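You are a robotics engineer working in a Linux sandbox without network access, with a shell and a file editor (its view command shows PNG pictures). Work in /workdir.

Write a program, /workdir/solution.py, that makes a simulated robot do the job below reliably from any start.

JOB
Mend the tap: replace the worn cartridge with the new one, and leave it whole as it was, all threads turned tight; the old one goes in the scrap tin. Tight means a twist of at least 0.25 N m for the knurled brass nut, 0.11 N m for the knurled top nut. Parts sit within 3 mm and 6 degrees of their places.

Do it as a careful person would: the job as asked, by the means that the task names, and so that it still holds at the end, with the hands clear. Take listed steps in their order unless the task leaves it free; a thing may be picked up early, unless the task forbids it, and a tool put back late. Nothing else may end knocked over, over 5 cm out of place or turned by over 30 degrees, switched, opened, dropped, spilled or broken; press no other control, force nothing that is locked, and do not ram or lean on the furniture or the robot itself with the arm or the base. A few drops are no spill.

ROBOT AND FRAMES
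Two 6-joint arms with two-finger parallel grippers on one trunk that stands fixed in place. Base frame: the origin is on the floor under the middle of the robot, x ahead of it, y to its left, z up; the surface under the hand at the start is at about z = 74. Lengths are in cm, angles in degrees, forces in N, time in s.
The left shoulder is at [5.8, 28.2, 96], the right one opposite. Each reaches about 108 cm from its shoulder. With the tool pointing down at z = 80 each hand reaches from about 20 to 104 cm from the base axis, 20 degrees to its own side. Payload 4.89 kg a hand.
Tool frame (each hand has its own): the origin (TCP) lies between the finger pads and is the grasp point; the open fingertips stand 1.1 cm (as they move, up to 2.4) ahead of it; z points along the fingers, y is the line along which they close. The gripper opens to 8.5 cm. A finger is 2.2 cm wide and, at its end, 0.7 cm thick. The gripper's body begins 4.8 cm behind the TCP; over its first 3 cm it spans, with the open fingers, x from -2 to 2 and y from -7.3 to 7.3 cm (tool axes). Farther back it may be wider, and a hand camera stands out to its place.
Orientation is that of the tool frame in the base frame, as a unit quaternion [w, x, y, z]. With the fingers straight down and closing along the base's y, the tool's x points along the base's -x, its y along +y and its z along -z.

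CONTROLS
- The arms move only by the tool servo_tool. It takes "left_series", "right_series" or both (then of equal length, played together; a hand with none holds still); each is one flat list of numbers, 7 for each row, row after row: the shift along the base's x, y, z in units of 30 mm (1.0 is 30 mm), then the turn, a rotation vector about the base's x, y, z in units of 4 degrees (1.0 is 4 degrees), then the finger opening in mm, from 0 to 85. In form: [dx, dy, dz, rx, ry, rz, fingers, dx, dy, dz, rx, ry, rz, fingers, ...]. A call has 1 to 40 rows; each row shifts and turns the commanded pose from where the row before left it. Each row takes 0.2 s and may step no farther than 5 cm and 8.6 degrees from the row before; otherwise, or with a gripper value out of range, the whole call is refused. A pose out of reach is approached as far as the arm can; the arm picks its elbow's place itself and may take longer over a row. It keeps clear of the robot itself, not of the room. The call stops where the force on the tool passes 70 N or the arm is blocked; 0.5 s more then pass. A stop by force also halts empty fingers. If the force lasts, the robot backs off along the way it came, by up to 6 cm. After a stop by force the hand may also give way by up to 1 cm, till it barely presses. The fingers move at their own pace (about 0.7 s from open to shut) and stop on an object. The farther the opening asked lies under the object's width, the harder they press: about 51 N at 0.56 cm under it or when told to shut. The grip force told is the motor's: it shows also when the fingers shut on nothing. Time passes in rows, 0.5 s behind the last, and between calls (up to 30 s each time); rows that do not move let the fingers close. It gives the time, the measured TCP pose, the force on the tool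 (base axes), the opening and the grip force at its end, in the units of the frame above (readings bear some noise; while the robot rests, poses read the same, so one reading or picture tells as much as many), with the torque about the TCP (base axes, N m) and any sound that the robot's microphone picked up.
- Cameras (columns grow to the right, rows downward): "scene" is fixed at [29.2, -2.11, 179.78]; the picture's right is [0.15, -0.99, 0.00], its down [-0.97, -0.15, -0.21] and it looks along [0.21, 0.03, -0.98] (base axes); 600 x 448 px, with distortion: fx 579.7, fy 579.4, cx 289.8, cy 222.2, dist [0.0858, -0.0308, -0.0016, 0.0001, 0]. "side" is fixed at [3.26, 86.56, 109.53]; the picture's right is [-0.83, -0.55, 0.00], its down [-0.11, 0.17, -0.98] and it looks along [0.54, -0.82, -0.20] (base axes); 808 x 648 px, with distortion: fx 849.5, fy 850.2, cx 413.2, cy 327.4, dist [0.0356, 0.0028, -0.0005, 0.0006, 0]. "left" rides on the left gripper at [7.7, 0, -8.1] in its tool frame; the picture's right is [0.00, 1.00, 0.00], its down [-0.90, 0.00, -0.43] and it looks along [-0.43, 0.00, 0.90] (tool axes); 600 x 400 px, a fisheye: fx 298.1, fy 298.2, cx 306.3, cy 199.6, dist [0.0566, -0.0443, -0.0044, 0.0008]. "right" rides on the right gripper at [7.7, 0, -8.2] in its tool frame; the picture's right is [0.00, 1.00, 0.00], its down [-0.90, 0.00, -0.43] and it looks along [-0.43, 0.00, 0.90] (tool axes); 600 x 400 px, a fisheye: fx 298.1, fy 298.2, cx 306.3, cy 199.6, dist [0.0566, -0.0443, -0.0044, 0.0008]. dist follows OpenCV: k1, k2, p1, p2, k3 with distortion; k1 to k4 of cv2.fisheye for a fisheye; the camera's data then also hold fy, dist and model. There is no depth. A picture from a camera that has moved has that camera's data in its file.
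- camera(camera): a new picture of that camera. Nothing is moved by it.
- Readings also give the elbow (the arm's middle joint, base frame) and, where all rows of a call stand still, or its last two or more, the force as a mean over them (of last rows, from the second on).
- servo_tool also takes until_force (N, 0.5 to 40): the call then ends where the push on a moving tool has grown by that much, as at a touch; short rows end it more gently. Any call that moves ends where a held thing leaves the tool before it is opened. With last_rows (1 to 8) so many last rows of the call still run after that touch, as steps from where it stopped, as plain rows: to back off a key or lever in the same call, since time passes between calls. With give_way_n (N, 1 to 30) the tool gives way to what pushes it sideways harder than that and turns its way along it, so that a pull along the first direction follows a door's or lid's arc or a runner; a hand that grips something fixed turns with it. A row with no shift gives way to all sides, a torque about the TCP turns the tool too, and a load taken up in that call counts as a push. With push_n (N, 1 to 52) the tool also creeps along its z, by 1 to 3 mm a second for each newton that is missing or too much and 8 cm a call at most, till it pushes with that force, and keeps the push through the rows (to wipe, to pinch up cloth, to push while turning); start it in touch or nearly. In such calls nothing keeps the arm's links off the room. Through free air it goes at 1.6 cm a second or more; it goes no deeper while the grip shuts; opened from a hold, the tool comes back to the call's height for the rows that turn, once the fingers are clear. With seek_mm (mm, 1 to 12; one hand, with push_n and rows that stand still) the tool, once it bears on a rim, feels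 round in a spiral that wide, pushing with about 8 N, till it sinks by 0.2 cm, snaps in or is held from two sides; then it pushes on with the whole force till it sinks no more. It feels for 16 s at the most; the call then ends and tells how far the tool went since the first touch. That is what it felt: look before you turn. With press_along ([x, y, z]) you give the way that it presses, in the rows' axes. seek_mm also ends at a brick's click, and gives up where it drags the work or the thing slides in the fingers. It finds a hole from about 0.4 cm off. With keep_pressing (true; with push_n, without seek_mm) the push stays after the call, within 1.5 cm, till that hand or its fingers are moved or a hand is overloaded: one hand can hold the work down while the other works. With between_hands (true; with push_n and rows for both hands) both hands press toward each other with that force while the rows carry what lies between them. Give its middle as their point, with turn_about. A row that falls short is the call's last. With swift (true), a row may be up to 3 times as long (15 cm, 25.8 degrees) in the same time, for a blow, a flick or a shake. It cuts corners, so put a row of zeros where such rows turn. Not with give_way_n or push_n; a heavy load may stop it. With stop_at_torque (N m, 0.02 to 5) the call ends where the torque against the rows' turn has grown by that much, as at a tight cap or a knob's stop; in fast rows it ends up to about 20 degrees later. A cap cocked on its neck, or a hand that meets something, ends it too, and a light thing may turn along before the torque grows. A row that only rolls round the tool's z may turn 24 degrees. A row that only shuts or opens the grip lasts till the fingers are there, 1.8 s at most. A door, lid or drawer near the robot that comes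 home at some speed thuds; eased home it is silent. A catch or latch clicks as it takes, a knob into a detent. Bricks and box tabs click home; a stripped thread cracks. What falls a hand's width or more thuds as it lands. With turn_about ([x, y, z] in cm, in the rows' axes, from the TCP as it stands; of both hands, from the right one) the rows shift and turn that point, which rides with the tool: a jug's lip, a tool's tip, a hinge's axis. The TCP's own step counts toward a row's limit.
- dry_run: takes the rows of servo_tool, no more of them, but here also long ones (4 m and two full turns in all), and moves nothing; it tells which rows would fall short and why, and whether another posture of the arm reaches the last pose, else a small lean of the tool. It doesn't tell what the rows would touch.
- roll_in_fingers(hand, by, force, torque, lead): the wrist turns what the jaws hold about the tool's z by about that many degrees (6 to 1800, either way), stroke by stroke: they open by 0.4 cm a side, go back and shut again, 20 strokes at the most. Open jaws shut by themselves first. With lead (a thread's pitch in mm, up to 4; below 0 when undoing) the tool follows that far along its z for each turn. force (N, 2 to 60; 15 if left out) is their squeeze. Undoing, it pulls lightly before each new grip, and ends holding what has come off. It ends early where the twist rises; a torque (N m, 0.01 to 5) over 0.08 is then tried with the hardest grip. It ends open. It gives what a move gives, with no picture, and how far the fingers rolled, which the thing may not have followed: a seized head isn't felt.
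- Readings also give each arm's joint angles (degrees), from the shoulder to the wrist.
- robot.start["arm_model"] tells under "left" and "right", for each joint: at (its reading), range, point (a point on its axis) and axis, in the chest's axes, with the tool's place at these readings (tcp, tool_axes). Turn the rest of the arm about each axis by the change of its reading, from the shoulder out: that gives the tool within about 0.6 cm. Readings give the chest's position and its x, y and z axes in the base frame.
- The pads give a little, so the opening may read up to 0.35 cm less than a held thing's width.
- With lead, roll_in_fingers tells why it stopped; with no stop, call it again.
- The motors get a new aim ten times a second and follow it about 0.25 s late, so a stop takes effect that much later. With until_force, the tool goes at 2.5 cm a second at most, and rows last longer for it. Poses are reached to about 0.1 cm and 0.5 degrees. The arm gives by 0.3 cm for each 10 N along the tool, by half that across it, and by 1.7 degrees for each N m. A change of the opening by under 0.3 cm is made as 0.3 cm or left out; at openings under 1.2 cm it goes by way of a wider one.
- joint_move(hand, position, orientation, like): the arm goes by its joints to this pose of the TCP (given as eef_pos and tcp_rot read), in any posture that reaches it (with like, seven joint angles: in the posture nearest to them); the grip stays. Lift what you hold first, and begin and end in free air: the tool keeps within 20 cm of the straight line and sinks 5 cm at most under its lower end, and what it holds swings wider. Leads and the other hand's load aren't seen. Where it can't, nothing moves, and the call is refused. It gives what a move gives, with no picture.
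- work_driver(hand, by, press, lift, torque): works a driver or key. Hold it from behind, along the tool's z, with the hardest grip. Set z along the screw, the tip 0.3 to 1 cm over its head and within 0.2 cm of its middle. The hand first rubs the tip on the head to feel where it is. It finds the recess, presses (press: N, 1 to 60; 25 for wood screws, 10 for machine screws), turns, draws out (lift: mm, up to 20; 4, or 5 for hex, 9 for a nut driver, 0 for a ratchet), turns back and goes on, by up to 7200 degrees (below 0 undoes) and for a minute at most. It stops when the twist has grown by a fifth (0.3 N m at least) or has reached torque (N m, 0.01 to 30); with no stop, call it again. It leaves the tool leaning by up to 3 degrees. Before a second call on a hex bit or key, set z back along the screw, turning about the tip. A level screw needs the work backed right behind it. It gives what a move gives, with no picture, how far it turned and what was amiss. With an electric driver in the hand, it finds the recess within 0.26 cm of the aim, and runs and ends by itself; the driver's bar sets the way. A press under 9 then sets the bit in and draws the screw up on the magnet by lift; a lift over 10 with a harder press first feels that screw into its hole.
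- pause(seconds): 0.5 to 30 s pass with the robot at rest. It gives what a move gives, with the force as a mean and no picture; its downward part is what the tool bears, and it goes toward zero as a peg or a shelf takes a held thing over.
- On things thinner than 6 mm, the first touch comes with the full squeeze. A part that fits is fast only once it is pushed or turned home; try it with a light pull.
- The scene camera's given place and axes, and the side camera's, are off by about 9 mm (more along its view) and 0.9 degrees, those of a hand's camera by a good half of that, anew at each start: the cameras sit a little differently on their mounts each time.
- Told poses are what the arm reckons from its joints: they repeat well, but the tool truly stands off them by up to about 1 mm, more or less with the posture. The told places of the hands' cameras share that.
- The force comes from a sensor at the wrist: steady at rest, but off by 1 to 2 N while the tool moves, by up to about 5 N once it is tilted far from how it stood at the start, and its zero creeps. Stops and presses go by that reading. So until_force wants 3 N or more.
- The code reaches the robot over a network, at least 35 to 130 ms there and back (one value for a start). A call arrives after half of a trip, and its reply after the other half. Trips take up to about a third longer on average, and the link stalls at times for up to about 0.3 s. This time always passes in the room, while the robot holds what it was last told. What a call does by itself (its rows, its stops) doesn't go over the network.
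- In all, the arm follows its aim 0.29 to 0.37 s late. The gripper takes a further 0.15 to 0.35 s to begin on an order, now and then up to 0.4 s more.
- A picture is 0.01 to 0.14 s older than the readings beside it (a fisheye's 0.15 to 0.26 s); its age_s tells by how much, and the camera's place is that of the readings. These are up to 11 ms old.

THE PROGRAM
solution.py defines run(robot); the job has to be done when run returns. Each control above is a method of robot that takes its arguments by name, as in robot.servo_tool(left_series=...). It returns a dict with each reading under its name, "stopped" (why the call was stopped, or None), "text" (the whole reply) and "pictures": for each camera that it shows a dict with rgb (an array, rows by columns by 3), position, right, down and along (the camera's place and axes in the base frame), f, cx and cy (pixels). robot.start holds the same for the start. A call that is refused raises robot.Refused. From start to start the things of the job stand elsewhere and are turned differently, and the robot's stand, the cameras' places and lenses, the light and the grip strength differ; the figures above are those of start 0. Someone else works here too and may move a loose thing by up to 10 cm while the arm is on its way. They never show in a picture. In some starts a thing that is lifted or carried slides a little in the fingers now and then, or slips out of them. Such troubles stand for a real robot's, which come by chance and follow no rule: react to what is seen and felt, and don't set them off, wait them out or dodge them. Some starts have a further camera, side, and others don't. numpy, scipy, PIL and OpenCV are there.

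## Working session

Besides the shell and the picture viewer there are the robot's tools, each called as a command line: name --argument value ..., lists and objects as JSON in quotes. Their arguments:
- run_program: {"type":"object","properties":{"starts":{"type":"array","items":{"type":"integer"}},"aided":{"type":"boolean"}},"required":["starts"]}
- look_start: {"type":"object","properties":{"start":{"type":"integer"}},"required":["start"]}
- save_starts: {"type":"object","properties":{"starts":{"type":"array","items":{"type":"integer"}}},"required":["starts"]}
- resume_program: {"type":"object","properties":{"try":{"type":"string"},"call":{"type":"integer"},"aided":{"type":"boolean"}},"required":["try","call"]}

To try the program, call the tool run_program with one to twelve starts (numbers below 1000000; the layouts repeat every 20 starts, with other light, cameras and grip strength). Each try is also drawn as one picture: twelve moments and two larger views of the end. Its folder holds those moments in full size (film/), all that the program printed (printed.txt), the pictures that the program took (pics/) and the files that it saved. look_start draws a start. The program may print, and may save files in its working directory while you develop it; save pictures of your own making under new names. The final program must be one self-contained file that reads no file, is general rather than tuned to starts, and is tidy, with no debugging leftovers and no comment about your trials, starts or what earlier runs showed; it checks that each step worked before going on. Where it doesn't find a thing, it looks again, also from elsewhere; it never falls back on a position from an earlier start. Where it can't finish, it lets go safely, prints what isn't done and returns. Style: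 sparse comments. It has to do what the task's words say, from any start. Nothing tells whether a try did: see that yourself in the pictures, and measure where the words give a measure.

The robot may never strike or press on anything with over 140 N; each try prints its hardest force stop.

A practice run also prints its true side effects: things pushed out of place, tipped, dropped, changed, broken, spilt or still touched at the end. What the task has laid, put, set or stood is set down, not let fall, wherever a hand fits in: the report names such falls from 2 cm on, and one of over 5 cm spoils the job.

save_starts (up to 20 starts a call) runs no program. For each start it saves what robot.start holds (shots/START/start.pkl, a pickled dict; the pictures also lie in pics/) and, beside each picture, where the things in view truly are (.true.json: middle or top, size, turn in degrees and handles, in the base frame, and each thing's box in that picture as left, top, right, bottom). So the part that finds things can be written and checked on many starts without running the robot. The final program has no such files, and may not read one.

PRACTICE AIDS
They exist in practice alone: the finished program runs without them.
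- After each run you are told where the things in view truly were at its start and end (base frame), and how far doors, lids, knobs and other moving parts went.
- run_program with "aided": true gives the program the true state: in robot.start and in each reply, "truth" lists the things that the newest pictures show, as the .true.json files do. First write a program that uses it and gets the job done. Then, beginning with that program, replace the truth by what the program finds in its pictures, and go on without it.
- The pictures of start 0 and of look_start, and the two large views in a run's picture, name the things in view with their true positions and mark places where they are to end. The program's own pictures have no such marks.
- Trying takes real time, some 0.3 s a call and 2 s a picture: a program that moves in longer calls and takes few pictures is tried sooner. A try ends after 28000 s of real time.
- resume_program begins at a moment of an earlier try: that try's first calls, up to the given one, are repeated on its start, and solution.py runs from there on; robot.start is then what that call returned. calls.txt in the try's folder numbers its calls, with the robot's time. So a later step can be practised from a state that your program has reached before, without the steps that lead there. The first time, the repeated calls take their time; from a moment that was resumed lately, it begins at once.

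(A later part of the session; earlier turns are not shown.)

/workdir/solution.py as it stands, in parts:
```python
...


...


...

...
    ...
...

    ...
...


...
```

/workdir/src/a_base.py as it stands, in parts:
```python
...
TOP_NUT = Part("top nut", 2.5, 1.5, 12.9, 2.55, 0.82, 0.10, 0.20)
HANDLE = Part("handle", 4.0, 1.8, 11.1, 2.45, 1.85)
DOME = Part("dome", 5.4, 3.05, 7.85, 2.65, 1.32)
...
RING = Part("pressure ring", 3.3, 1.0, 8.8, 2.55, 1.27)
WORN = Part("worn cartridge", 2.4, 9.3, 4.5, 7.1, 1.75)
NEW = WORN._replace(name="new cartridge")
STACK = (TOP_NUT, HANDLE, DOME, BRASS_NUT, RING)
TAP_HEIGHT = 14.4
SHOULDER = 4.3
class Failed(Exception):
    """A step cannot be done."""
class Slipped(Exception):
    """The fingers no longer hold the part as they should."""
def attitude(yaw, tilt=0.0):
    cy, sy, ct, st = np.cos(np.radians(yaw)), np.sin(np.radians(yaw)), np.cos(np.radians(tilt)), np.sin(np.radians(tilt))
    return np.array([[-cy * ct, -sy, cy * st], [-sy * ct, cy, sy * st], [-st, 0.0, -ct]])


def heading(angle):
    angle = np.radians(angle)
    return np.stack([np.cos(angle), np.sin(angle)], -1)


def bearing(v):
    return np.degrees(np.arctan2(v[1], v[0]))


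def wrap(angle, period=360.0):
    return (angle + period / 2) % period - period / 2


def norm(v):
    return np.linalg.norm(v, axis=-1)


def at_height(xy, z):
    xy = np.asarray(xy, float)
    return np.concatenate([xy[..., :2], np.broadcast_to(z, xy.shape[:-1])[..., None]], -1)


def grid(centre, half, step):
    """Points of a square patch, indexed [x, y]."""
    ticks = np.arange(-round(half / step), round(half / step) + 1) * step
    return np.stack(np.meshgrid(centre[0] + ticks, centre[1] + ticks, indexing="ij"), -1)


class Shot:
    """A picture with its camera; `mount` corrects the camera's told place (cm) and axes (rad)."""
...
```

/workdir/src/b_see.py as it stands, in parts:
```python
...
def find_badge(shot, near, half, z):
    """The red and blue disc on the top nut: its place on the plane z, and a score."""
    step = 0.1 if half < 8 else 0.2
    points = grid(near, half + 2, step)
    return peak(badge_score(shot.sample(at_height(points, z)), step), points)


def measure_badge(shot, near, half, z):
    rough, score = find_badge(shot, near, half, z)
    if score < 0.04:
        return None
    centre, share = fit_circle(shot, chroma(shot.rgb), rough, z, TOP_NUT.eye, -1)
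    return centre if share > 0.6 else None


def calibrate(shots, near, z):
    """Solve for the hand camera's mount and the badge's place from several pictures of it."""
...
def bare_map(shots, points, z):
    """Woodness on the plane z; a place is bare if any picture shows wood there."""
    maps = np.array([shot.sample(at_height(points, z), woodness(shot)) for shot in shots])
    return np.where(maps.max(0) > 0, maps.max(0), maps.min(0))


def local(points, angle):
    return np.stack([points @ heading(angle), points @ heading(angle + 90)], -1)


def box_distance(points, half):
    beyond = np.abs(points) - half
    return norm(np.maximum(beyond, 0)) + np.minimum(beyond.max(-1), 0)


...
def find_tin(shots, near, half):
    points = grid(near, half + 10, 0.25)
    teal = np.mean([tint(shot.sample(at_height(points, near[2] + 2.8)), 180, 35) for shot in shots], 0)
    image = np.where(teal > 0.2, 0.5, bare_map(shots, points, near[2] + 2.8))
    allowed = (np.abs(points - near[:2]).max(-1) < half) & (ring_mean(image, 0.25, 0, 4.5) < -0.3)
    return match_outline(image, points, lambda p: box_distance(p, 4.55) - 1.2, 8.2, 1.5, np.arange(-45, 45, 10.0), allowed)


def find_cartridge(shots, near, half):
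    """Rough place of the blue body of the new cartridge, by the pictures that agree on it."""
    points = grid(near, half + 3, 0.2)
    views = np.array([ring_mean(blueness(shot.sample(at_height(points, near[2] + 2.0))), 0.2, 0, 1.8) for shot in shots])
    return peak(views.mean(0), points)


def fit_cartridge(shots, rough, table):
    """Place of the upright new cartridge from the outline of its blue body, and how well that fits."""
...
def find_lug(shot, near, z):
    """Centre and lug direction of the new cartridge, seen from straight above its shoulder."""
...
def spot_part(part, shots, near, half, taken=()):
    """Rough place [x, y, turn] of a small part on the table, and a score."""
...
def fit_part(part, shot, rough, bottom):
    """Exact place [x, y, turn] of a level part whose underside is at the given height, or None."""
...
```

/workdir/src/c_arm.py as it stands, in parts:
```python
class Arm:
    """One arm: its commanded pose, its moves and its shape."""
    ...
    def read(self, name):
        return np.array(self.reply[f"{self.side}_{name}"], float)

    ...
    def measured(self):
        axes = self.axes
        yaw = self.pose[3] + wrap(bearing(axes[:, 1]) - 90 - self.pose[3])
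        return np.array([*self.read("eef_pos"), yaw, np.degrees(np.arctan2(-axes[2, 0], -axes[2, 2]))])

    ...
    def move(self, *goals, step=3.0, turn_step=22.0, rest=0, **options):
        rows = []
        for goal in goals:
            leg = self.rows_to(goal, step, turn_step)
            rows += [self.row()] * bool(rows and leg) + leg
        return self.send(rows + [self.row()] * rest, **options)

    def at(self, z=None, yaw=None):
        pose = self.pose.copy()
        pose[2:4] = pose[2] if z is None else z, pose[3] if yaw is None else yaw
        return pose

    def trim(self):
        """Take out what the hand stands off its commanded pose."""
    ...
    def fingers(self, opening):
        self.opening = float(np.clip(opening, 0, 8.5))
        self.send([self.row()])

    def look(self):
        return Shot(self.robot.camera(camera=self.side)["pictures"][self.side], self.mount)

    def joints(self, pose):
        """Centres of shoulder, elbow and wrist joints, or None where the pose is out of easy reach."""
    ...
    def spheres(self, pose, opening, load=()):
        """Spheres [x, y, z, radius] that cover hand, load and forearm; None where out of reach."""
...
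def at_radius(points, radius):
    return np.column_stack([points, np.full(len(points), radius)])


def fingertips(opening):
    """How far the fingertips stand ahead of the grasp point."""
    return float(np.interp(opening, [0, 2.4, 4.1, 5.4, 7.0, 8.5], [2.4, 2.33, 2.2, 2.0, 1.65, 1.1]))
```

```bash
cd /workdir; cat > src/d_bench.py <<'E'


def prism(distance, size, low, high, lid=True):
    """Points on the side and top of an upright prism, given by the signed distance to its outline."""
    points = grid((0, 0), size, 0.35).reshape(-1, 2)
    depth = distance(points)
    rim = points[(depth <= 0.05) & (depth > -0.3)]
    layers = [at_height(rim, z) for z in np.linspace(low, high, int((high - low) / 0.6) + 2)]
    return np.concatenate(layers + [at_height(points[depth <= -0.3][::2], high)] * lid)


def cylinder(radius, low, high):
    return prism(lambda p: norm(p) - radius, radius + 0.4, low, high)


def block(centre, half, low, high):
    return prism(lambda p: box_distance(p, half), max(half) + 0.4, low, high) + [*centre, 0]


def shape(part):
    if part is HANDLE:
        return prism(handle_distance, 9, 0, part.height)
    if part in (WORN, NEW):
        return np.concatenate([cylinder(1.9, 0, SHOULDER), cylinder(1.2, SHOULDER, 6.2), cylinder(0.5, 6.2, part.height)])
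    return cylinder(part.width / 2, 0, part.height)


def placed(points, place, z):
    return at_height(local(points[:, :2], -place[2]) + place[:2], points[:, 2] + z)


def grip_pose(part, place, bottom, yaw, tilt=0.0):
    pads = np.array([*place[:2], bottom + part.hold - 1.6 + 0.012 * abs(tilt)])
    return np.array([*(pads - 1.6 * attitude(yaw, tilt)[:, 2]), yaw, tilt])


def raised(pose, by):
    return pose + [0, 0, by, 0, 0]


def carried(part, place, bottom, pose):
    """The part as small spheres in the frame of the hand that grips it."""
    return at_radius((placed(shape(part), place, bottom)[::3] - pose[:3]) @ attitude(*pose[3:]), 0.1)


class Bench:
    """What stands where: point clouds to keep clear of, and the bare wood."""

    def __init__(self, tap):
        self.tap = np.array(tap, float)
        self.clouds, self.places, self.trees = {}, {}, {}
        self.points = grid(self.tap + [0, 4, 0], 42, 0.5)
        self.bare = np.zeros(self.points.shape[:2], bool)
        self.put("tap", [*self.tap[:2], 0], np.concatenate([
            cylinder(2.7, 0, 10.9), cylinder(1.25, 10.9, TAP_HEIGHT), block((-6.2, 0), (3.8, 1.25), 3, 7.0),
            block((0, 0), (4.5, 4.5), 0.7, 0.9), block((0, 0), (1.1, 6.8), 0.4, 0.5)]))

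    @property
    def table(self):
        return self.tap[2]

    def put(self, name, place, points, bottom=0.0):
        self.places[name] = np.array(place, float)
        self.clouds[name] = placed(points, self.places[name], self.table + bottom)
        self.trees.clear()

    def put_part(self, part, place, bottom=0.0):
        self.put(part.name, place, shape(part), bottom)

    def remove(self, name):
        self.places.pop(name, None)
        self.clouds.pop(name, None)
        self.trees.clear()

    def put_leaflet(self, centre, angle):
        rise, across = np.meshgrid(np.linspace(0, 1, 44), np.linspace(-21, 21, 50))
        panels = [np.stack([foot + (0.45 - foot) * rise, across, 28.7 * rise], -1).reshape(-1, 3) for foot in (-7.5, 7.25)]
        self.put("leaflet", [*centre, angle], np.concatenate(panels))

    def put_wall(self, centre, angle):
        run, rise = np.meshgrid(np.arange(0, 60, 1.0), np.arange(0, 55, 1.0))
        faces = [np.stack([0 * run - 12, run - 22, rise], -1), np.stack([run / 2 - 12, 0 * run - 22, rise], -1)]
        self.put("wall", [*centre, angle], np.concatenate(faces).reshape(-1, 3))

    def put_tin(self, centre, angle):
        self.put("tin", [*centre, angle], prism(lambda p: box_distance(p, 4.55) - 1.2, 6, 0.4, 2.8, lid=False))

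    def clearance(self, spheres, ignore=()):
        if spheres is None:
            return -9.0
        if ignore not in self.trees:
            self.trees[ignore] = cKDTree(np.concatenate([c for name, c in self.clouds.items() if name not in ignore]))
        distance = self.trees[ignore].query(spheres[:, :3], distance_upper_bound=9)[0]
        large = spheres[spheres[:, 3] > 1]
        return float(min(np.min(distance - spheres[:, 3]), np.min(large[:, 2] - large[:, 3]) - self.table, 3.0))

    def room(self):
        """For each place, the distance to the nearest thing or edge."""
        free = self.bare.copy()
        for name, cloud in self.clouds.items():
            cells = np.round((cloud[:, :2] - self.points[0, 0]) / 0.5).astype(int)
            cells = cells[((cells >= 0) & (cells < free.shape)).all(1)]
            covered = np.zeros_like(free)
            covered[cells[:, 0], cells[:, 1]] = True
            free &= ~ndimage.binary_fill_holes(ndimage.binary_closing(covered, np.ones((3, 3))))
        return 0.5 * ndimage.distance_transform_edt(free)

    def value(self, image, xy):
        cell = np.round((np.asarray(xy)[:2] - self.points[0, 0]) / 0.5).astype(int)
        return image[tuple(np.clip(cell, 0, np.array(image.shape) - 1))]

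    def spots(self, radius):
        """Free places for a part, those near the tap and away from the table's edge first."""
        room = self.room()
        edge = self.points[np.argmax(self.bare.mean(1) > 0.25), 0, 0]
        cost = norm(self.points - self.tap[:2]) + 2.0 * np.maximum(edge + 10 - self.points[..., 0], 0)
        cost += 2.5 * np.maximum(radius + 4.5 - room, 0)
        good = ((room > radius + 1.6) & (self.points[..., 0] > edge + radius + 2.5))[::2, ::2]
        return self.points[::2, ::2][good][np.argsort(cost[::2, ::2][good])]
E
cat > src/e_job.py <<'E'


HOVER = 6.5
TAP_HOVER = 18.2
YAWS = np.arange(-180.0, 181.0, 15.0)
VIEWS = ((-14, 16, 38), (-14, -2, 38), (-8, -16, 36))


class Job:
    def __init__(self, robot):
        self.robot = robot
        self.arms = [Arm(robot, side) for side in ("right", "left")]
        self.arm, self.bench = self.arms[0], None
        self.held, self.load = None, ()
        self.done = []

    # ---- getting about ----

    def margin(self, pose, opening=None, load=None, ignore=()):
        opening = (self.arm.gap if self.held else self.arm.opening) if opening is None else opening
        return self.bench.clearance(self.arm.spheres(pose, opening, self.load if load is None else load), ignore)

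    def column(self, pose, rise, opening, load=(), ignore=()):
        """Least clearance on the way straight down to a pose."""
        least = 3.0
        for height in np.linspace(0, rise, int(rise / 2) + 2):
            least = min(least, self.margin(raised(pose, height), opening, load, ignore))
            if least < 0:
                break
        return least

    def passable(self, path, margin):
        poses = []
        for a, b in zip(path, path[1:]):
            poses += list(np.linspace(a, b, int(max(norm(b[:3] - a[:3]) / 1.2, norm(b[3:] - a[3:]) / 8)) + 2)[1:])
        return all(self.margin(pose) >= margin for pose in poses[len(poses) // 2::4] + poses)

    def route(self, goal):
        start = self.arm.pose
        aside = np.array([*heading(bearing(goal - start) + 90), 0, 0, 0])
        paths = [[start, goal]]
        for rise in (0, 2, 4, 7, 10, 14, 19, 25):
            up, over = (np.array([*p[:2], max(start[2], goal[2]) + rise, *p[3:]]) for p in (start, goal))
            for bow in (0, 6, -6, 12, -12, 20, -20):
                middle = (up + over) / 2 + bow * aside
                paths += [[start, *a, middle, *b, goal] for a in ([], [up]) for b in ([], [over])]
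        paths.sort(key=lambda path: norm(np.diff(path, axis=0)[:, :3] * [1, 1, 1.5]).sum())
        ends = min(self.margin(start), self.margin(goal))
        for margin in (1.6, 0.6):
            for path in paths:
                if self.passable(path, min(margin, ends - 0.15)):
                    return path[1:]
        raise Failed("no free way for the hand")

    def go(self, goal, trim=False):
        if self.margin(goal) < 0.1:
            raise Failed("the hand has no room where it should go")
        if self.arm.move(*self.route(goal), step=2.0 if self.held else 3.0, rest=2):
            raise Failed("the hand met something on its way")
        if trim:
            self.arm.trim()
        self.check_grip()

    def within_reach(self, pose):
        """The pose, drawn toward the shoulder and tilted outward until the arm reaches it."""
        pose = np.array(pose, float)
        for _ in range(40):
            if self.arm.joints(pose) is not None:
                break
            pose += [*(-0.7 * heading(bearing(pose[:2] - self.arm.base[:2]))), 0, 0, 1.5]
        return pose

    # ---- looking ----

    def find_tap(self):
        table = 74.0
        for arm in self.arms:
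            arm.move(arm.at(z=table + 42))
        for x, y, tilt in ((46, 16, 20), (50, 24, 35), (42, 14, 0), (55, 14, 25)):
            for arm in self.arms:
                arm.move([x, -y * arm.inward, table + 42, 0, tilt], rest=2)
            shots = [arm.look() for arm in self.arms] + [Shot(self.robot.camera(camera="scene")["pictures"]["scene"])]
            found = [find_badge(shot, (72, 0), 40, table + TAP_HEIGHT) for shot in shots]
            pairs = [(norm(a - b), (a + b) / 2) for i, (a, sa) in enumerate(found) for b, sb in found[:i] if min(sa, sb) > 0.025]
            for apart, middle in pairs:
                if apart < 4.5:
                    return np.array([*middle, table])
        raise Failed("the tap is not to be seen")

    def overview(self, tap):
        shots = []
        for offset in VIEWS:
            pose = self.within_reach([*(tap + offset), 0, 5])
            if self.bench:
                self.go(pose)
            else:
                self.arm.move(pose, rest=2)
            shots.append(self.arm.look())
        return shots

    def map_bench(self, shots, tap):
        bench = self.bench = Bench(tap)
        bench.put_part(HANDLE, [*tap[:2], 180], HANDLE.seat)
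        bench.bare = ndimage.binary_opening(ndimage.binary_closing(bare_map(shots, bench.points, tap[2]) > -0.5, np.ones((2, 2))))
        for finder, put, least in ((find_leaflet, bench.put_leaflet, 0.25), (find_wall, bench.put_wall, 0.15)):
            centre, angle, score = finder(shots, tap)
            if score > least:
                put(centre, angle)
        centre, angle, score = find_tin(shots, tap, 32)
        if score > 0.55:
            bench.put_tin(centre, angle)
        centre, score = find_cartridge(shots, tap, 40)
        if score > 0.08:
            bench.put_part(NEW, [*fit_cartridge(shots, centre, tap[2])[0], 0])

    def survey(self):
        tap = self.find_tap()
        spans = [norm(tap[:2] - arm.base[:2]) for arm in self.arms]
        if spans[0] > 87.3 and spans[1] < spans[0]:
            self.arms.reverse()
        self.arm, idle = self.arms
        idle.move([32, -48 * idle.inward, tap[2] + 42, 0, 0])
        shots = self.overview(tap)
        badges = [measure_badge(shot, tap, 4, tap[2] + TAP_HEIGHT) for shot in shots]
        tap[:2] = np.mean([b for b in badges if b is not None] or [tap[:2]], 0)
        self.map_bench(shots, tap)

        self.arm.opening = 6.0
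        close = []
        for dx, dy, dz, yaw in ((0, -9, 27, 0), (0, 0, 22.5, 60), (0, 0, 22.5, 120), (0, 0, 18.5, 120), (-3, -4, 20.5, 90),
                                (-2, -3, 19, 15), (0, 0, 18.5, 15), (0, 0, 21, 45)):
            pose = self.within_reach([*(tap + [dx, dy, dz]), yaw, 0])
            if self.margin(pose) > 0.8:
                self.go(pose)
                close.append(self.arm.look())
        for attempt in range(2):
            solved = calibrate(shots + close, tap, tap[2] + TAP_HEIGHT)
            if solved is None:
                raise Failed("the top nut cannot be measured")
            self.arm.mount, tap[:2] = solved
            self.map_bench(shots + close[:1], tap)
            if attempt == 0:
                tap[2] = self.touch_top() - TAP_HEIGHT

    def touch_top(self):
        """Height of the top nut, felt with the shut fingers."""
        arm, tap = self.arm, self.bench.tap
        arm.opening = 0.0
        self.go(self.over_tap(self.tap_yaw(0.0, arm.pose[3])), trim=True)
        if not arm.move(arm.at(z=tap[2] + TAP_HEIGHT + 1.2), step=0.2, until_force=4):
            raise Failed("the top nut is not where it was seen")
        top = arm.pose[2] - fingertips(0)
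        arm.move(arm.at(z=tap[2] + TAP_HOVER))
        return top

    # ---- at the tap ----

    def over_tap(self, yaw):
        return np.array([*self.bench.tap[:2], self.bench.table + TAP_HOVER, yaw, 0])

    def tap_room(self, opening, yaw):
        return self.column(raised(self.over_tap(yaw), -8), 8, opening, ignore=("tap", HANDLE.name))

    def tap_yaw(self, opening, wish, choices=YAWS):
        rooms = [self.tap_room(opening, yaw) for yaw in choices]
        best = np.argmax(np.minimum(rooms, 1.5) - np.abs(np.array(choices) - wish) / 90)
        if rooms[best] < 0.2:
            raise Failed("the hand has no room at the tap")
        return choices[best]

    def stroke_range(self, opening):
        """Lowest and highest yaw of a turning stroke that stays clear of everything."""
        rooms = np.minimum([self.tap_room(opening, yaw) for yaw in YAWS], 1.2)
        options = [(rooms[i:i + n + 1].min(), YAWS[i], YAWS[i + n]) for n in (8, 6, 4) for i in range(len(YAWS) - n)]
        room, low, high = max(options, key=lambda o: o[0] + (o[2] - o[1]) / 100 - abs(o[1] + o[2] - 120) / 2000)
        if room < 0.2:
            raise Failed("the hand has no room to turn at the tap")
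        return low, high

    # ---- gripping ----

    def check_grip(self):
        if self.held and abs(self.arm.gap - self.held.width + 0.03) > 0.3:
            raise Slipped("the fingers are not at its width")

    def grip(self, part, place=None, bottom=None):
        self.arm.fingers(part.width - (0.45 if part in (RING, TOP_NUT) else 0.6))
        self.held = part
        if place is not None:
            self.load = carried(part, place, bottom, self.arm.pose)
        self.check_grip()

    def release(self, by=1.6):
        width = self.held.width if self.held else self.arm.gap
        self.held, self.load = None, ()
        self.arm.fingers(width + by)

    def descend(self, z):
        """Lower the open hand round a part; nothing may be in its way."""
        if self.arm.move(self.arm.at(z=z), step=0.5, until_force=7) and self.arm.pose[2] > z + 0.25:
            raise Slipped("the fingers met something on the way down")

    def lower(self, z, force=4.0, above=1.5, below=0.5, step=0.3):
        """Lower the held part till it bears; returns how far above z that was."""
        arm = self.arm
        if arm.pose[2] > z + above + 0.1:
            if arm.move(arm.at(z=z + above), step=0.5, until_force=max(force, 6)):
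                return arm.pose[2] - z
        arm.move(arm.at(z=z - below), step=step, until_force=force)
        return arm.read("eef_pos")[2] - z

    def comes_free(self):
        arm = self.arm
        start, before = arm.pose.copy(), arm.read("eef_pos")[2]
        arm.move(arm.at(z=before + 0.4), rest=1)
        if arm.read("eef_pos")[2] > before + 0.25:
            return True
        arm.move(start)
        return False

    def unscrew(self, part, low, high):
        arm, base = self.arm, self.arm.pose[2]
        turned = 0.0
        while turned < 2200:
            if arm.move(arm.at(yaw=high)):
                raise Failed(f"the {part.name} does not turn")
            turned += high - low
            self.check_grip()
            if turned >= 700 and self.comes_free():
                return
            self.release(1.0)
            arm.move(arm.at(yaw=low), arm.at(z=base + part.pitch * min(turned / 360, 3), yaw=low))
            arm.trim()
            self.grip(part)
        raise Failed(f"the {part.name} does not come off")

    def tighten(self, part, low, high):
        """Screw on the nut that the hand holds on its thread; returns the turn that it took."""
        arm, base = self.arm, self.arm.pose[2]
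        zero, turned = float(arm.read("wrist_torque")[2]), 0.0
        arm.move(arm.at(z=base - 0.12))
        while turned < 1700:
            before = arm.pose[3]
            slow = turned + before - low > 860
            left = part.twist - (float(arm.read("wrist_torque")[2]) - zero)
            arm.move(arm.at(yaw=low), turn_step=3.5 if slow else 16, rest=1, stop_at_torque=max(left, 0.05))
            turned += before - arm.pose[3]
            twist = float(arm.read("wrist_torque")[2]) - zero
            note("twist", part.name, turned, twist, arm.pose, arm.force, arm.reply["stopped"])
            if twist > 0.85 * part.twist:
                return turned
            if arm.pose[3] < low + 10:
                self.release(1.0)
                zero = float(arm.read("wrist_torque")[2])
                arm.move(arm.at(yaw=high), arm.at(z=base - part.pitch * min(turned / 360, 3), yaw=high))
                arm.trim()
                self.grip(part)
        raise Failed(f"the {part.name} does not tighten")

    # ---- on the table ----

    def grasps(self, part, place, yaws=YAWS, tilts=(0,), bottom=0.0):
        """Poses in which the hand can take a part where it stands, the best first."""
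        if part is HANDLE:
            yaws = [wrap(place[2] + 180) + turn for turn in (0, -15, 15, -30, 30, -45, 45)]
        found = []
        for tilt in tilts:
            for yaw in yaws:
                pose = grip_pose(part, place, self.bench.table + bottom, yaw, tilt)
                room = self.column(pose, HOVER, part.width + 1.8, ignore=(part.name,))
                if room > 0.3:
                    found.append((abs(yaw - 30) / 120 + abs(tilt) / 20 - min(room, 1.5), pose))
        return [pose for _, pose in sorted(found, key=lambda f: f[0])]

    def parking(self, part, yaws, turn=0.0):
        """A pose in which the held part can be set down on bare wood, and the place that it gets."""
        arm, bench = self.arm, self.bench
        room = bench.room()
        for spot in bench.spots(max(part.width / 2, 1.9)):
            if arm.joints(raised(grip_pose(part, spot, bench.table, 30), HOVER + 2)) is None:
                continue
            for yaw in yaws:
                place = np.array([*spot, yaw + turn])
                if part is HANDLE and min(bench.value(room, spot + run * heading(place[2])) for run in (4, 8)) < 2.6:
                    continue
                pose = grip_pose(part, spot, bench.table, yaw, arm.pose[4])
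                if self.column(pose, HOVER, part.width + 1.8, self.load) > 1.3:
                    if arm.pose[4] == 0 or self.grasps(part, place):
                        return pose, place
        raise Failed(f"no free place for the {part.name}")

    def set_down(self, part, pose, place, bottom=0.0):
        self.go(raised(pose, min(HOVER, 3.5 + bottom)))
        miss = self.lower(pose[2], below=0.8)
        note("set down", part.name, place, miss)
        self.release(1.8)
        self.arm.move(raised(pose, HOVER), rest=2)
        self.bench.put_part(part, place, bottom)

    def see(self, part, near, half=4.0):
        """Place of a part by a picture from where the hand is, or None."""
        shot, table = self.arm.look(), self.bench.table
        near = np.array([*near[:2], table])
        if part is NEW:
            rough, score = find_cartridge([shot], near, half)
            centre, overlap = fit_cartridge([shot], rough, table) if score > 0.15 else (None, 0)
            note("see", part.name, rough, score, centre, overlap)
            return np.array([*centre, 0]) if overlap > 0.5 else None
        rough, score = spot_part(part, [shot], near, half)
        place = fit_part(part, shot, rough, table) if score > 0.45 else None
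        note("see", part.name, rough, score, place)
        return place

    def search(self, part):
        """Look the whole bench over for a part that is not where it was."""
        bench = self.bench
        bench.remove(part.name)
        shots = self.overview(bench.tap)
        if part is NEW:
            centre, score = find_cartridge(shots, bench.tap, 40)
            place, least = np.array([*centre, 0]), 0.08
        else:
            taken = [(bench.tap, 5)] + [(p, 2.5) for name, p in bench.places.items()]
            (place, score), least = spot_part(part, shots, bench.tap, 36, taken), 0.3
        note("search", part.name, place, score)
        if score < least:
            raise Failed(f"the {part.name} is not to be seen")
        bench.put_part(part, place)

    def take(self, part, plan):
        """Pick a part up from the table in the first pose that plan(place) gives; returns its place."""
        arm, bench = self.arm, self.bench
        for _ in range(6):
            if part.name not in bench.places:
                self.search(part)
            poses = plan(bench.places[part.name])
            if not poses:
                raise Failed(f"the hand cannot get at the {part.name}")
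            arm.opening = part.width + 1.8
            self.go(raised(poses[0], HOVER))
            known = bench.places[part.name]
            place = self.see(part, known, 11)
            if place is None:
                bench.remove(part.name)
                continue
            bench.put_part(part, place)
            turn = wrap(place[2] - known[2]) if part is HANDLE else 0
            if norm(place[:2] - known[:2]) > 0.8 or abs(turn) > 5:
                continue
            pose = grip_pose(part, place, bench.table, poses[0][3] + turn, poses[0][4])
            arm.move(raised(pose, HOVER - 2), rest=1)
            arm.trim()
            self.descend(pose[2])
            self.grip(part, place, bench.table)
            bench.remove(part.name)
            self.snap("gripped", part)
            arm.move(raised(pose, HOVER), step=1.0)
            self.check_grip()
            return place
        raise Failed(f"the {part.name} cannot be located")

    # ---- the steps ----

    def pull_off(self, part):
        arm, bench = self.arm, self.bench
        arm.opening = part.width + 1.8
        if part.pitch:
            yaw, high = self.stroke_range(arm.opening)
        else:
            yaw = self.tap_yaw(arm.opening, 15, [0, 15, 30, 45, -15, -30, -45] if part is HANDLE else YAWS)
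        self.go(self.over_tap(yaw), trim=True)
        self.snap("before", part)
        place, bottom = np.array([*bench.tap[:2], 180]), bench.table + part.seat
        self.descend(bottom + part.hold)
        self.grip(part, place, bottom)
        if part.pitch:
            self.unscrew(part, yaw, high)
        if part is HANDLE:
            bench.remove(part.name)
        self.snap("gripped", part)
        arm.move(arm.at(z=arm.pose[2] + 1.8), step=0.3)
        note("pulled", part.name, arm.force, arm.gap)
        arm.move(arm.at(z=bench.table + TAP_HOVER + (1.0 if part is WORN else 0)), step=1.0, rest=2)
        self.check_grip()
        self.snap("lifted", part)

    def take_off(self, part):
        self.pull_off(part)
        yaw = self.arm.pose[3]
        yaws = sorted(YAWS[::2], key=lambda y: abs(y - yaw) + abs(y - 30))
        pose, place = self.parking(part, yaws, 180 - yaw)
        self.set_down(part, pose, place)
        seen = self.see(part, place)
        if seen is not None:
            self.bench.put_part(part, seen)

    def locate_tin(self):
        bench = self.bench
        for wide in (False, True):
            if wide or "tin" not in bench.places:
                centre, angle, score = find_tin(self.overview(bench.tap), bench.tap, 36)
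            else:
                centre, angle, score = find_tin([self.arm.look()], np.array([*bench.places["tin"][:2], bench.table]), 11)
            note("tin", centre, angle, score)
            if score > 0.55:
                bench.put_tin(centre, angle)
                return
        raise Failed("the scrap tin is not to be seen")

    def tin_pose(self):
        bench = self.bench
        tin = bench.places["tin"]
        offsets = sorted(grid((0, 0), 2.7, 0.9).reshape(-1, 2), key=norm)
        for least in (1.5, 0.5):
            for offset in offsets:
                spot = tin[:2] + local(offset, -tin[2])
                for yaw in sorted(YAWS[::2], key=lambda y: abs(y - 15)):
                    pose = grip_pose(WORN, spot, bench.table + 0.4, yaw, self.arm.pose[4])
                    if self.column(pose, HOVER, WORN.width + 1.8, self.load) > least:
                        return pose, np.array([*spot, 0])
        raise Failed("the hand cannot get at the scrap tin")

    def scrap(self):
        self.pull_off(WORN)
        self.locate_tin()
        for _ in range(4):
            pose, place = self.tin_pose()
            self.go(raised(pose, HOVER))
            before = self.bench.places["tin"]
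            self.locate_tin()
            if norm(self.bench.places["tin"][:2] - before[:2]) < 0.8:
                self.set_down(WORN, pose, place, 0.4)
                self.snap("binned", WORN)
                return
        raise Failed("the scrap tin does not stay put")

    def read_lug(self):
        """Look straight down on the new cartridge; returns the direction of its lug, or None."""
        arm, bench = self.arm, self.bench
        arm.opening = 4.2
        tries = 0
        for height in (12.5, 15, 18.5):
            for yaw in sorted(YAWS, key=lambda y: abs(y - 30)):
                place = bench.places[NEW.name]
                pose = np.array([*(place[:2] + 7.4 * heading(yaw)), bench.table + height, yaw, 0])
                if self.margin(pose) > 1.3:
                    self.go(pose)
                    shot = arm.look()
                    rough, score = find_cartridge([shot], np.array([*place[:2], bench.table + 2.3]), 11)
                    found = find_lug(shot, rough, bench.table + SHOULDER) if score > 0.1 else None
                    note("lug", rough, score, found)
                    if found:
                        bench.put_part(NEW, [*found[0], 0])
                        if norm(found[0] - shot.place[:2]) < 1.5:
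                            return found[1]
                    tries += 1
                    if tries == 3:
                        return None
        return None

    def fit_new(self):
        arm, bench = self.arm, self.bench
        for _ in range(4):
            if NEW.name not in bench.places:
                self.search(NEW)
            lug = self.read_lug() if self.grasps(NEW, bench.places[NEW.name]) else None
            if lug is not None:
                turns = [wrap(yaw + lug - 180) for yaw in YAWS if self.tap_room(4.2, yaw) > 1.0]
                place = bench.places[NEW.name]
                if self.grasps(NEW, place, turns):
                    self.take(NEW, lambda place: self.grasps(NEW, place, turns))
                    self.insert(wrap(arm.pose[3] + 180 - lug))
                    return
            self.take(NEW, lambda place: self.grasps(NEW, place, tilts=(0, 15, -15, 25, -25, 35, -35, 45, -45)))
            wish = arm.pose[3] if lug is None else arm.pose[3] + wrap(210 - lug)
            pose, place = self.parking(NEW, sorted(YAWS, key=lambda y: abs(y - wish)))
            self.set_down(NEW, pose, place)
        raise Failed("the new cartridge cannot be taken the right way round")

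    def insert(self, yaw):
        arm, bench = self.arm, self.bench
        self.go(raised(self.over_tap(yaw), 1.0), trim=True)
        self.snap("over", NEW)
        home = bench.table + NEW.seat + NEW.hold
        miss = self.lower(home, 30, above=4.0, below=1.0)
        note("inserted", miss, arm.force)
        self.snap("in", NEW)
        if miss > 0.3:
            raise Failed("the new cartridge does not go home")
        self.release(1.8)
        arm.move(self.over_tap(yaw), rest=2)
        self.snap("after", NEW)

    def put_on(self, part):
        arm, bench = self.arm, self.bench
        place = self.take(part, lambda place: self.grasps(part, place))
        if part.pitch:
            low, yaw = self.stroke_range(part.width + 1.8)
        elif part is HANDLE:
            yaw = wrap(arm.pose[3] + 180 - place[2])
        else:
            yaw = self.tap_yaw(part.width + 1.8, arm.pose[3])
        self.go(self.over_tap(yaw), trim=True)
        self.snap("over", part)
        home = bench.table + part.seat + part.hold
        miss = self.lower(home + 3 * part.pitch, 4.0, above=0.8)
        note("touch", part.name, miss, arm.force)
        if miss > 0.35:
            self.snap("stuck", part)
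            raise Failed(f"the {part.name} does not go on")
        if part is DOME:
            miss = self.lower(home, 32, below=1.2, step=0.2)
            note("pressed", miss, arm.force, [l for l in arm.reply["text"].split("\n") if "heard" in l])
        if part.pitch:
            note("tight after", self.tighten(part, low, yaw))
        self.release(1.8)
        arm.move(arm.at(z=bench.table + TAP_HOVER), rest=2)
        if part is HANDLE:
            bench.put_part(part, [*bench.tap[:2], 180], part.seat)
        self.snap("after", part)

    def mend(self):
        self.survey()
        note("bench", self.arm.side, self.bench.places, self.bench.tap)
        for part in STACK:
            self.take_off(part)
        self.scrap()
        self.fit_new()
        for part in reversed(STACK):
            self.put_on(part)
        note("top", self.touch_top() - self.bench.table)
        self.go(self.within_reach([*(self.bench.tap + VIEWS[1]), 0, 5]))
        self.snap("end", TOP_NUT)


def run(robot):
    job = Job(robot)
    try:
        job.mend()
        print("done")
    except (Failed, Slipped) as trouble:
        print("not done:", repr(trouble))
        aftermath(job)
E
cat > src/z_dev.py <<'E'


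# ---------------- development hooks ----------------
import pickle, sys, traceback, time as _time
np.set_printoptions(suppress=True, precision=2, linewidth=250)
_log = None; _S = dict(n=0, truth={}, clock=0, tag='')
def note(*a):
    global _log
    if _log is None: _log = open('log.txt', 'w')
    print('[%6.1f]' % _S['clock'], *[('%.2f' % x if isinstance(x, float) else x) for x in a], file=_log, flush=True)
def _look(self):
    r = self.robot.camera(camera=self.side); P = dict(r['pictures'][self.side])
    f = sys._getframe(1); who = f.f_code.co_name
    part = f.f_locals.get('part'); tag = '%03d_%s%s' % (_S['n'], _S['tag'] or who, '_' + part.name.split()[0] if isinstance(part, Part) else ''); _S['n'] += 1; _S['tag'] = ''
    rgb = P.pop('rgb'); P.update(png=cv2.imencode('.png', rgb)[1], truth=r.get('truth'), pose=self.measured(), mount=self.mount, gap=self.gap, side=self.side, clock=_S['clock'])
    pickle.dump(P, open(tag + '.pk', 'wb'))
    ch = []
    for t in r.get('truth') or []:
        if 'centre' in t and 'yaw' in t and not any(w in t['name'] for w in ('mailer', 'lamp')):
            v = (*t['centre'], t['yaw'], t.get('tilt'))
            if _S['truth'].get(t['name']) != v: _S['truth'][t['name']] = v; ch.append('%s%s' % (t['name'].replace('knurled ', '').replace('chrome ', ''), v))
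    note('  pic', tag, self.measured(), *ch)
    return Shot(r['pictures'][self.side], self.mount)
Arm.look = _look
_send = Arm.send
def _send2(self, rows, **o):
    try: return _send(self, rows, **o)
    finally:
        _S['clock'] = self.reply.get('clock', 0); st = self.reply.get('stopped'); h = [l for l in self.reply.get('text', '').split('\n') if 'heard' in l]
        if (st and 'as much as was asked' not in st) or h: note('  !!', (st or '')[:110], h, self.measured(), self.gap, self.force)
Arm.send = _send2
def _snap(self, what, part):
    _S['tag'] = what; return self.arm.look()
Job.snap = _snap
def aftermath(job):
    note(traceback.format_exc()[-700:])
    a = job.arm; part = job.held or TOP_NUT
    job.snap('fail', part)
    if a.gap < part.width - 0.3: job.held, job.load = None, (); a.fingers(8)
    a.move(a.at(z=max(a.pose[2], 95)), rest=3); job.snap('fail', part)
    try: job.overview(job.bench.tap)
    except Exception as e: note(e)
E
cat > mk.sh <<'E'
#!/bin/sh
cd /workdir; cat src/a_base.py src/b_see.py src/c_arm.py src/d_bench.py src/e_job.py src/z_dev.py > solution.py; python3 -m pyflakes solution.py 2>/dev/null; python3 -c "import solution"
E
chmod +x mk.sh; ./mk.sh
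```

```text
(no output)
```

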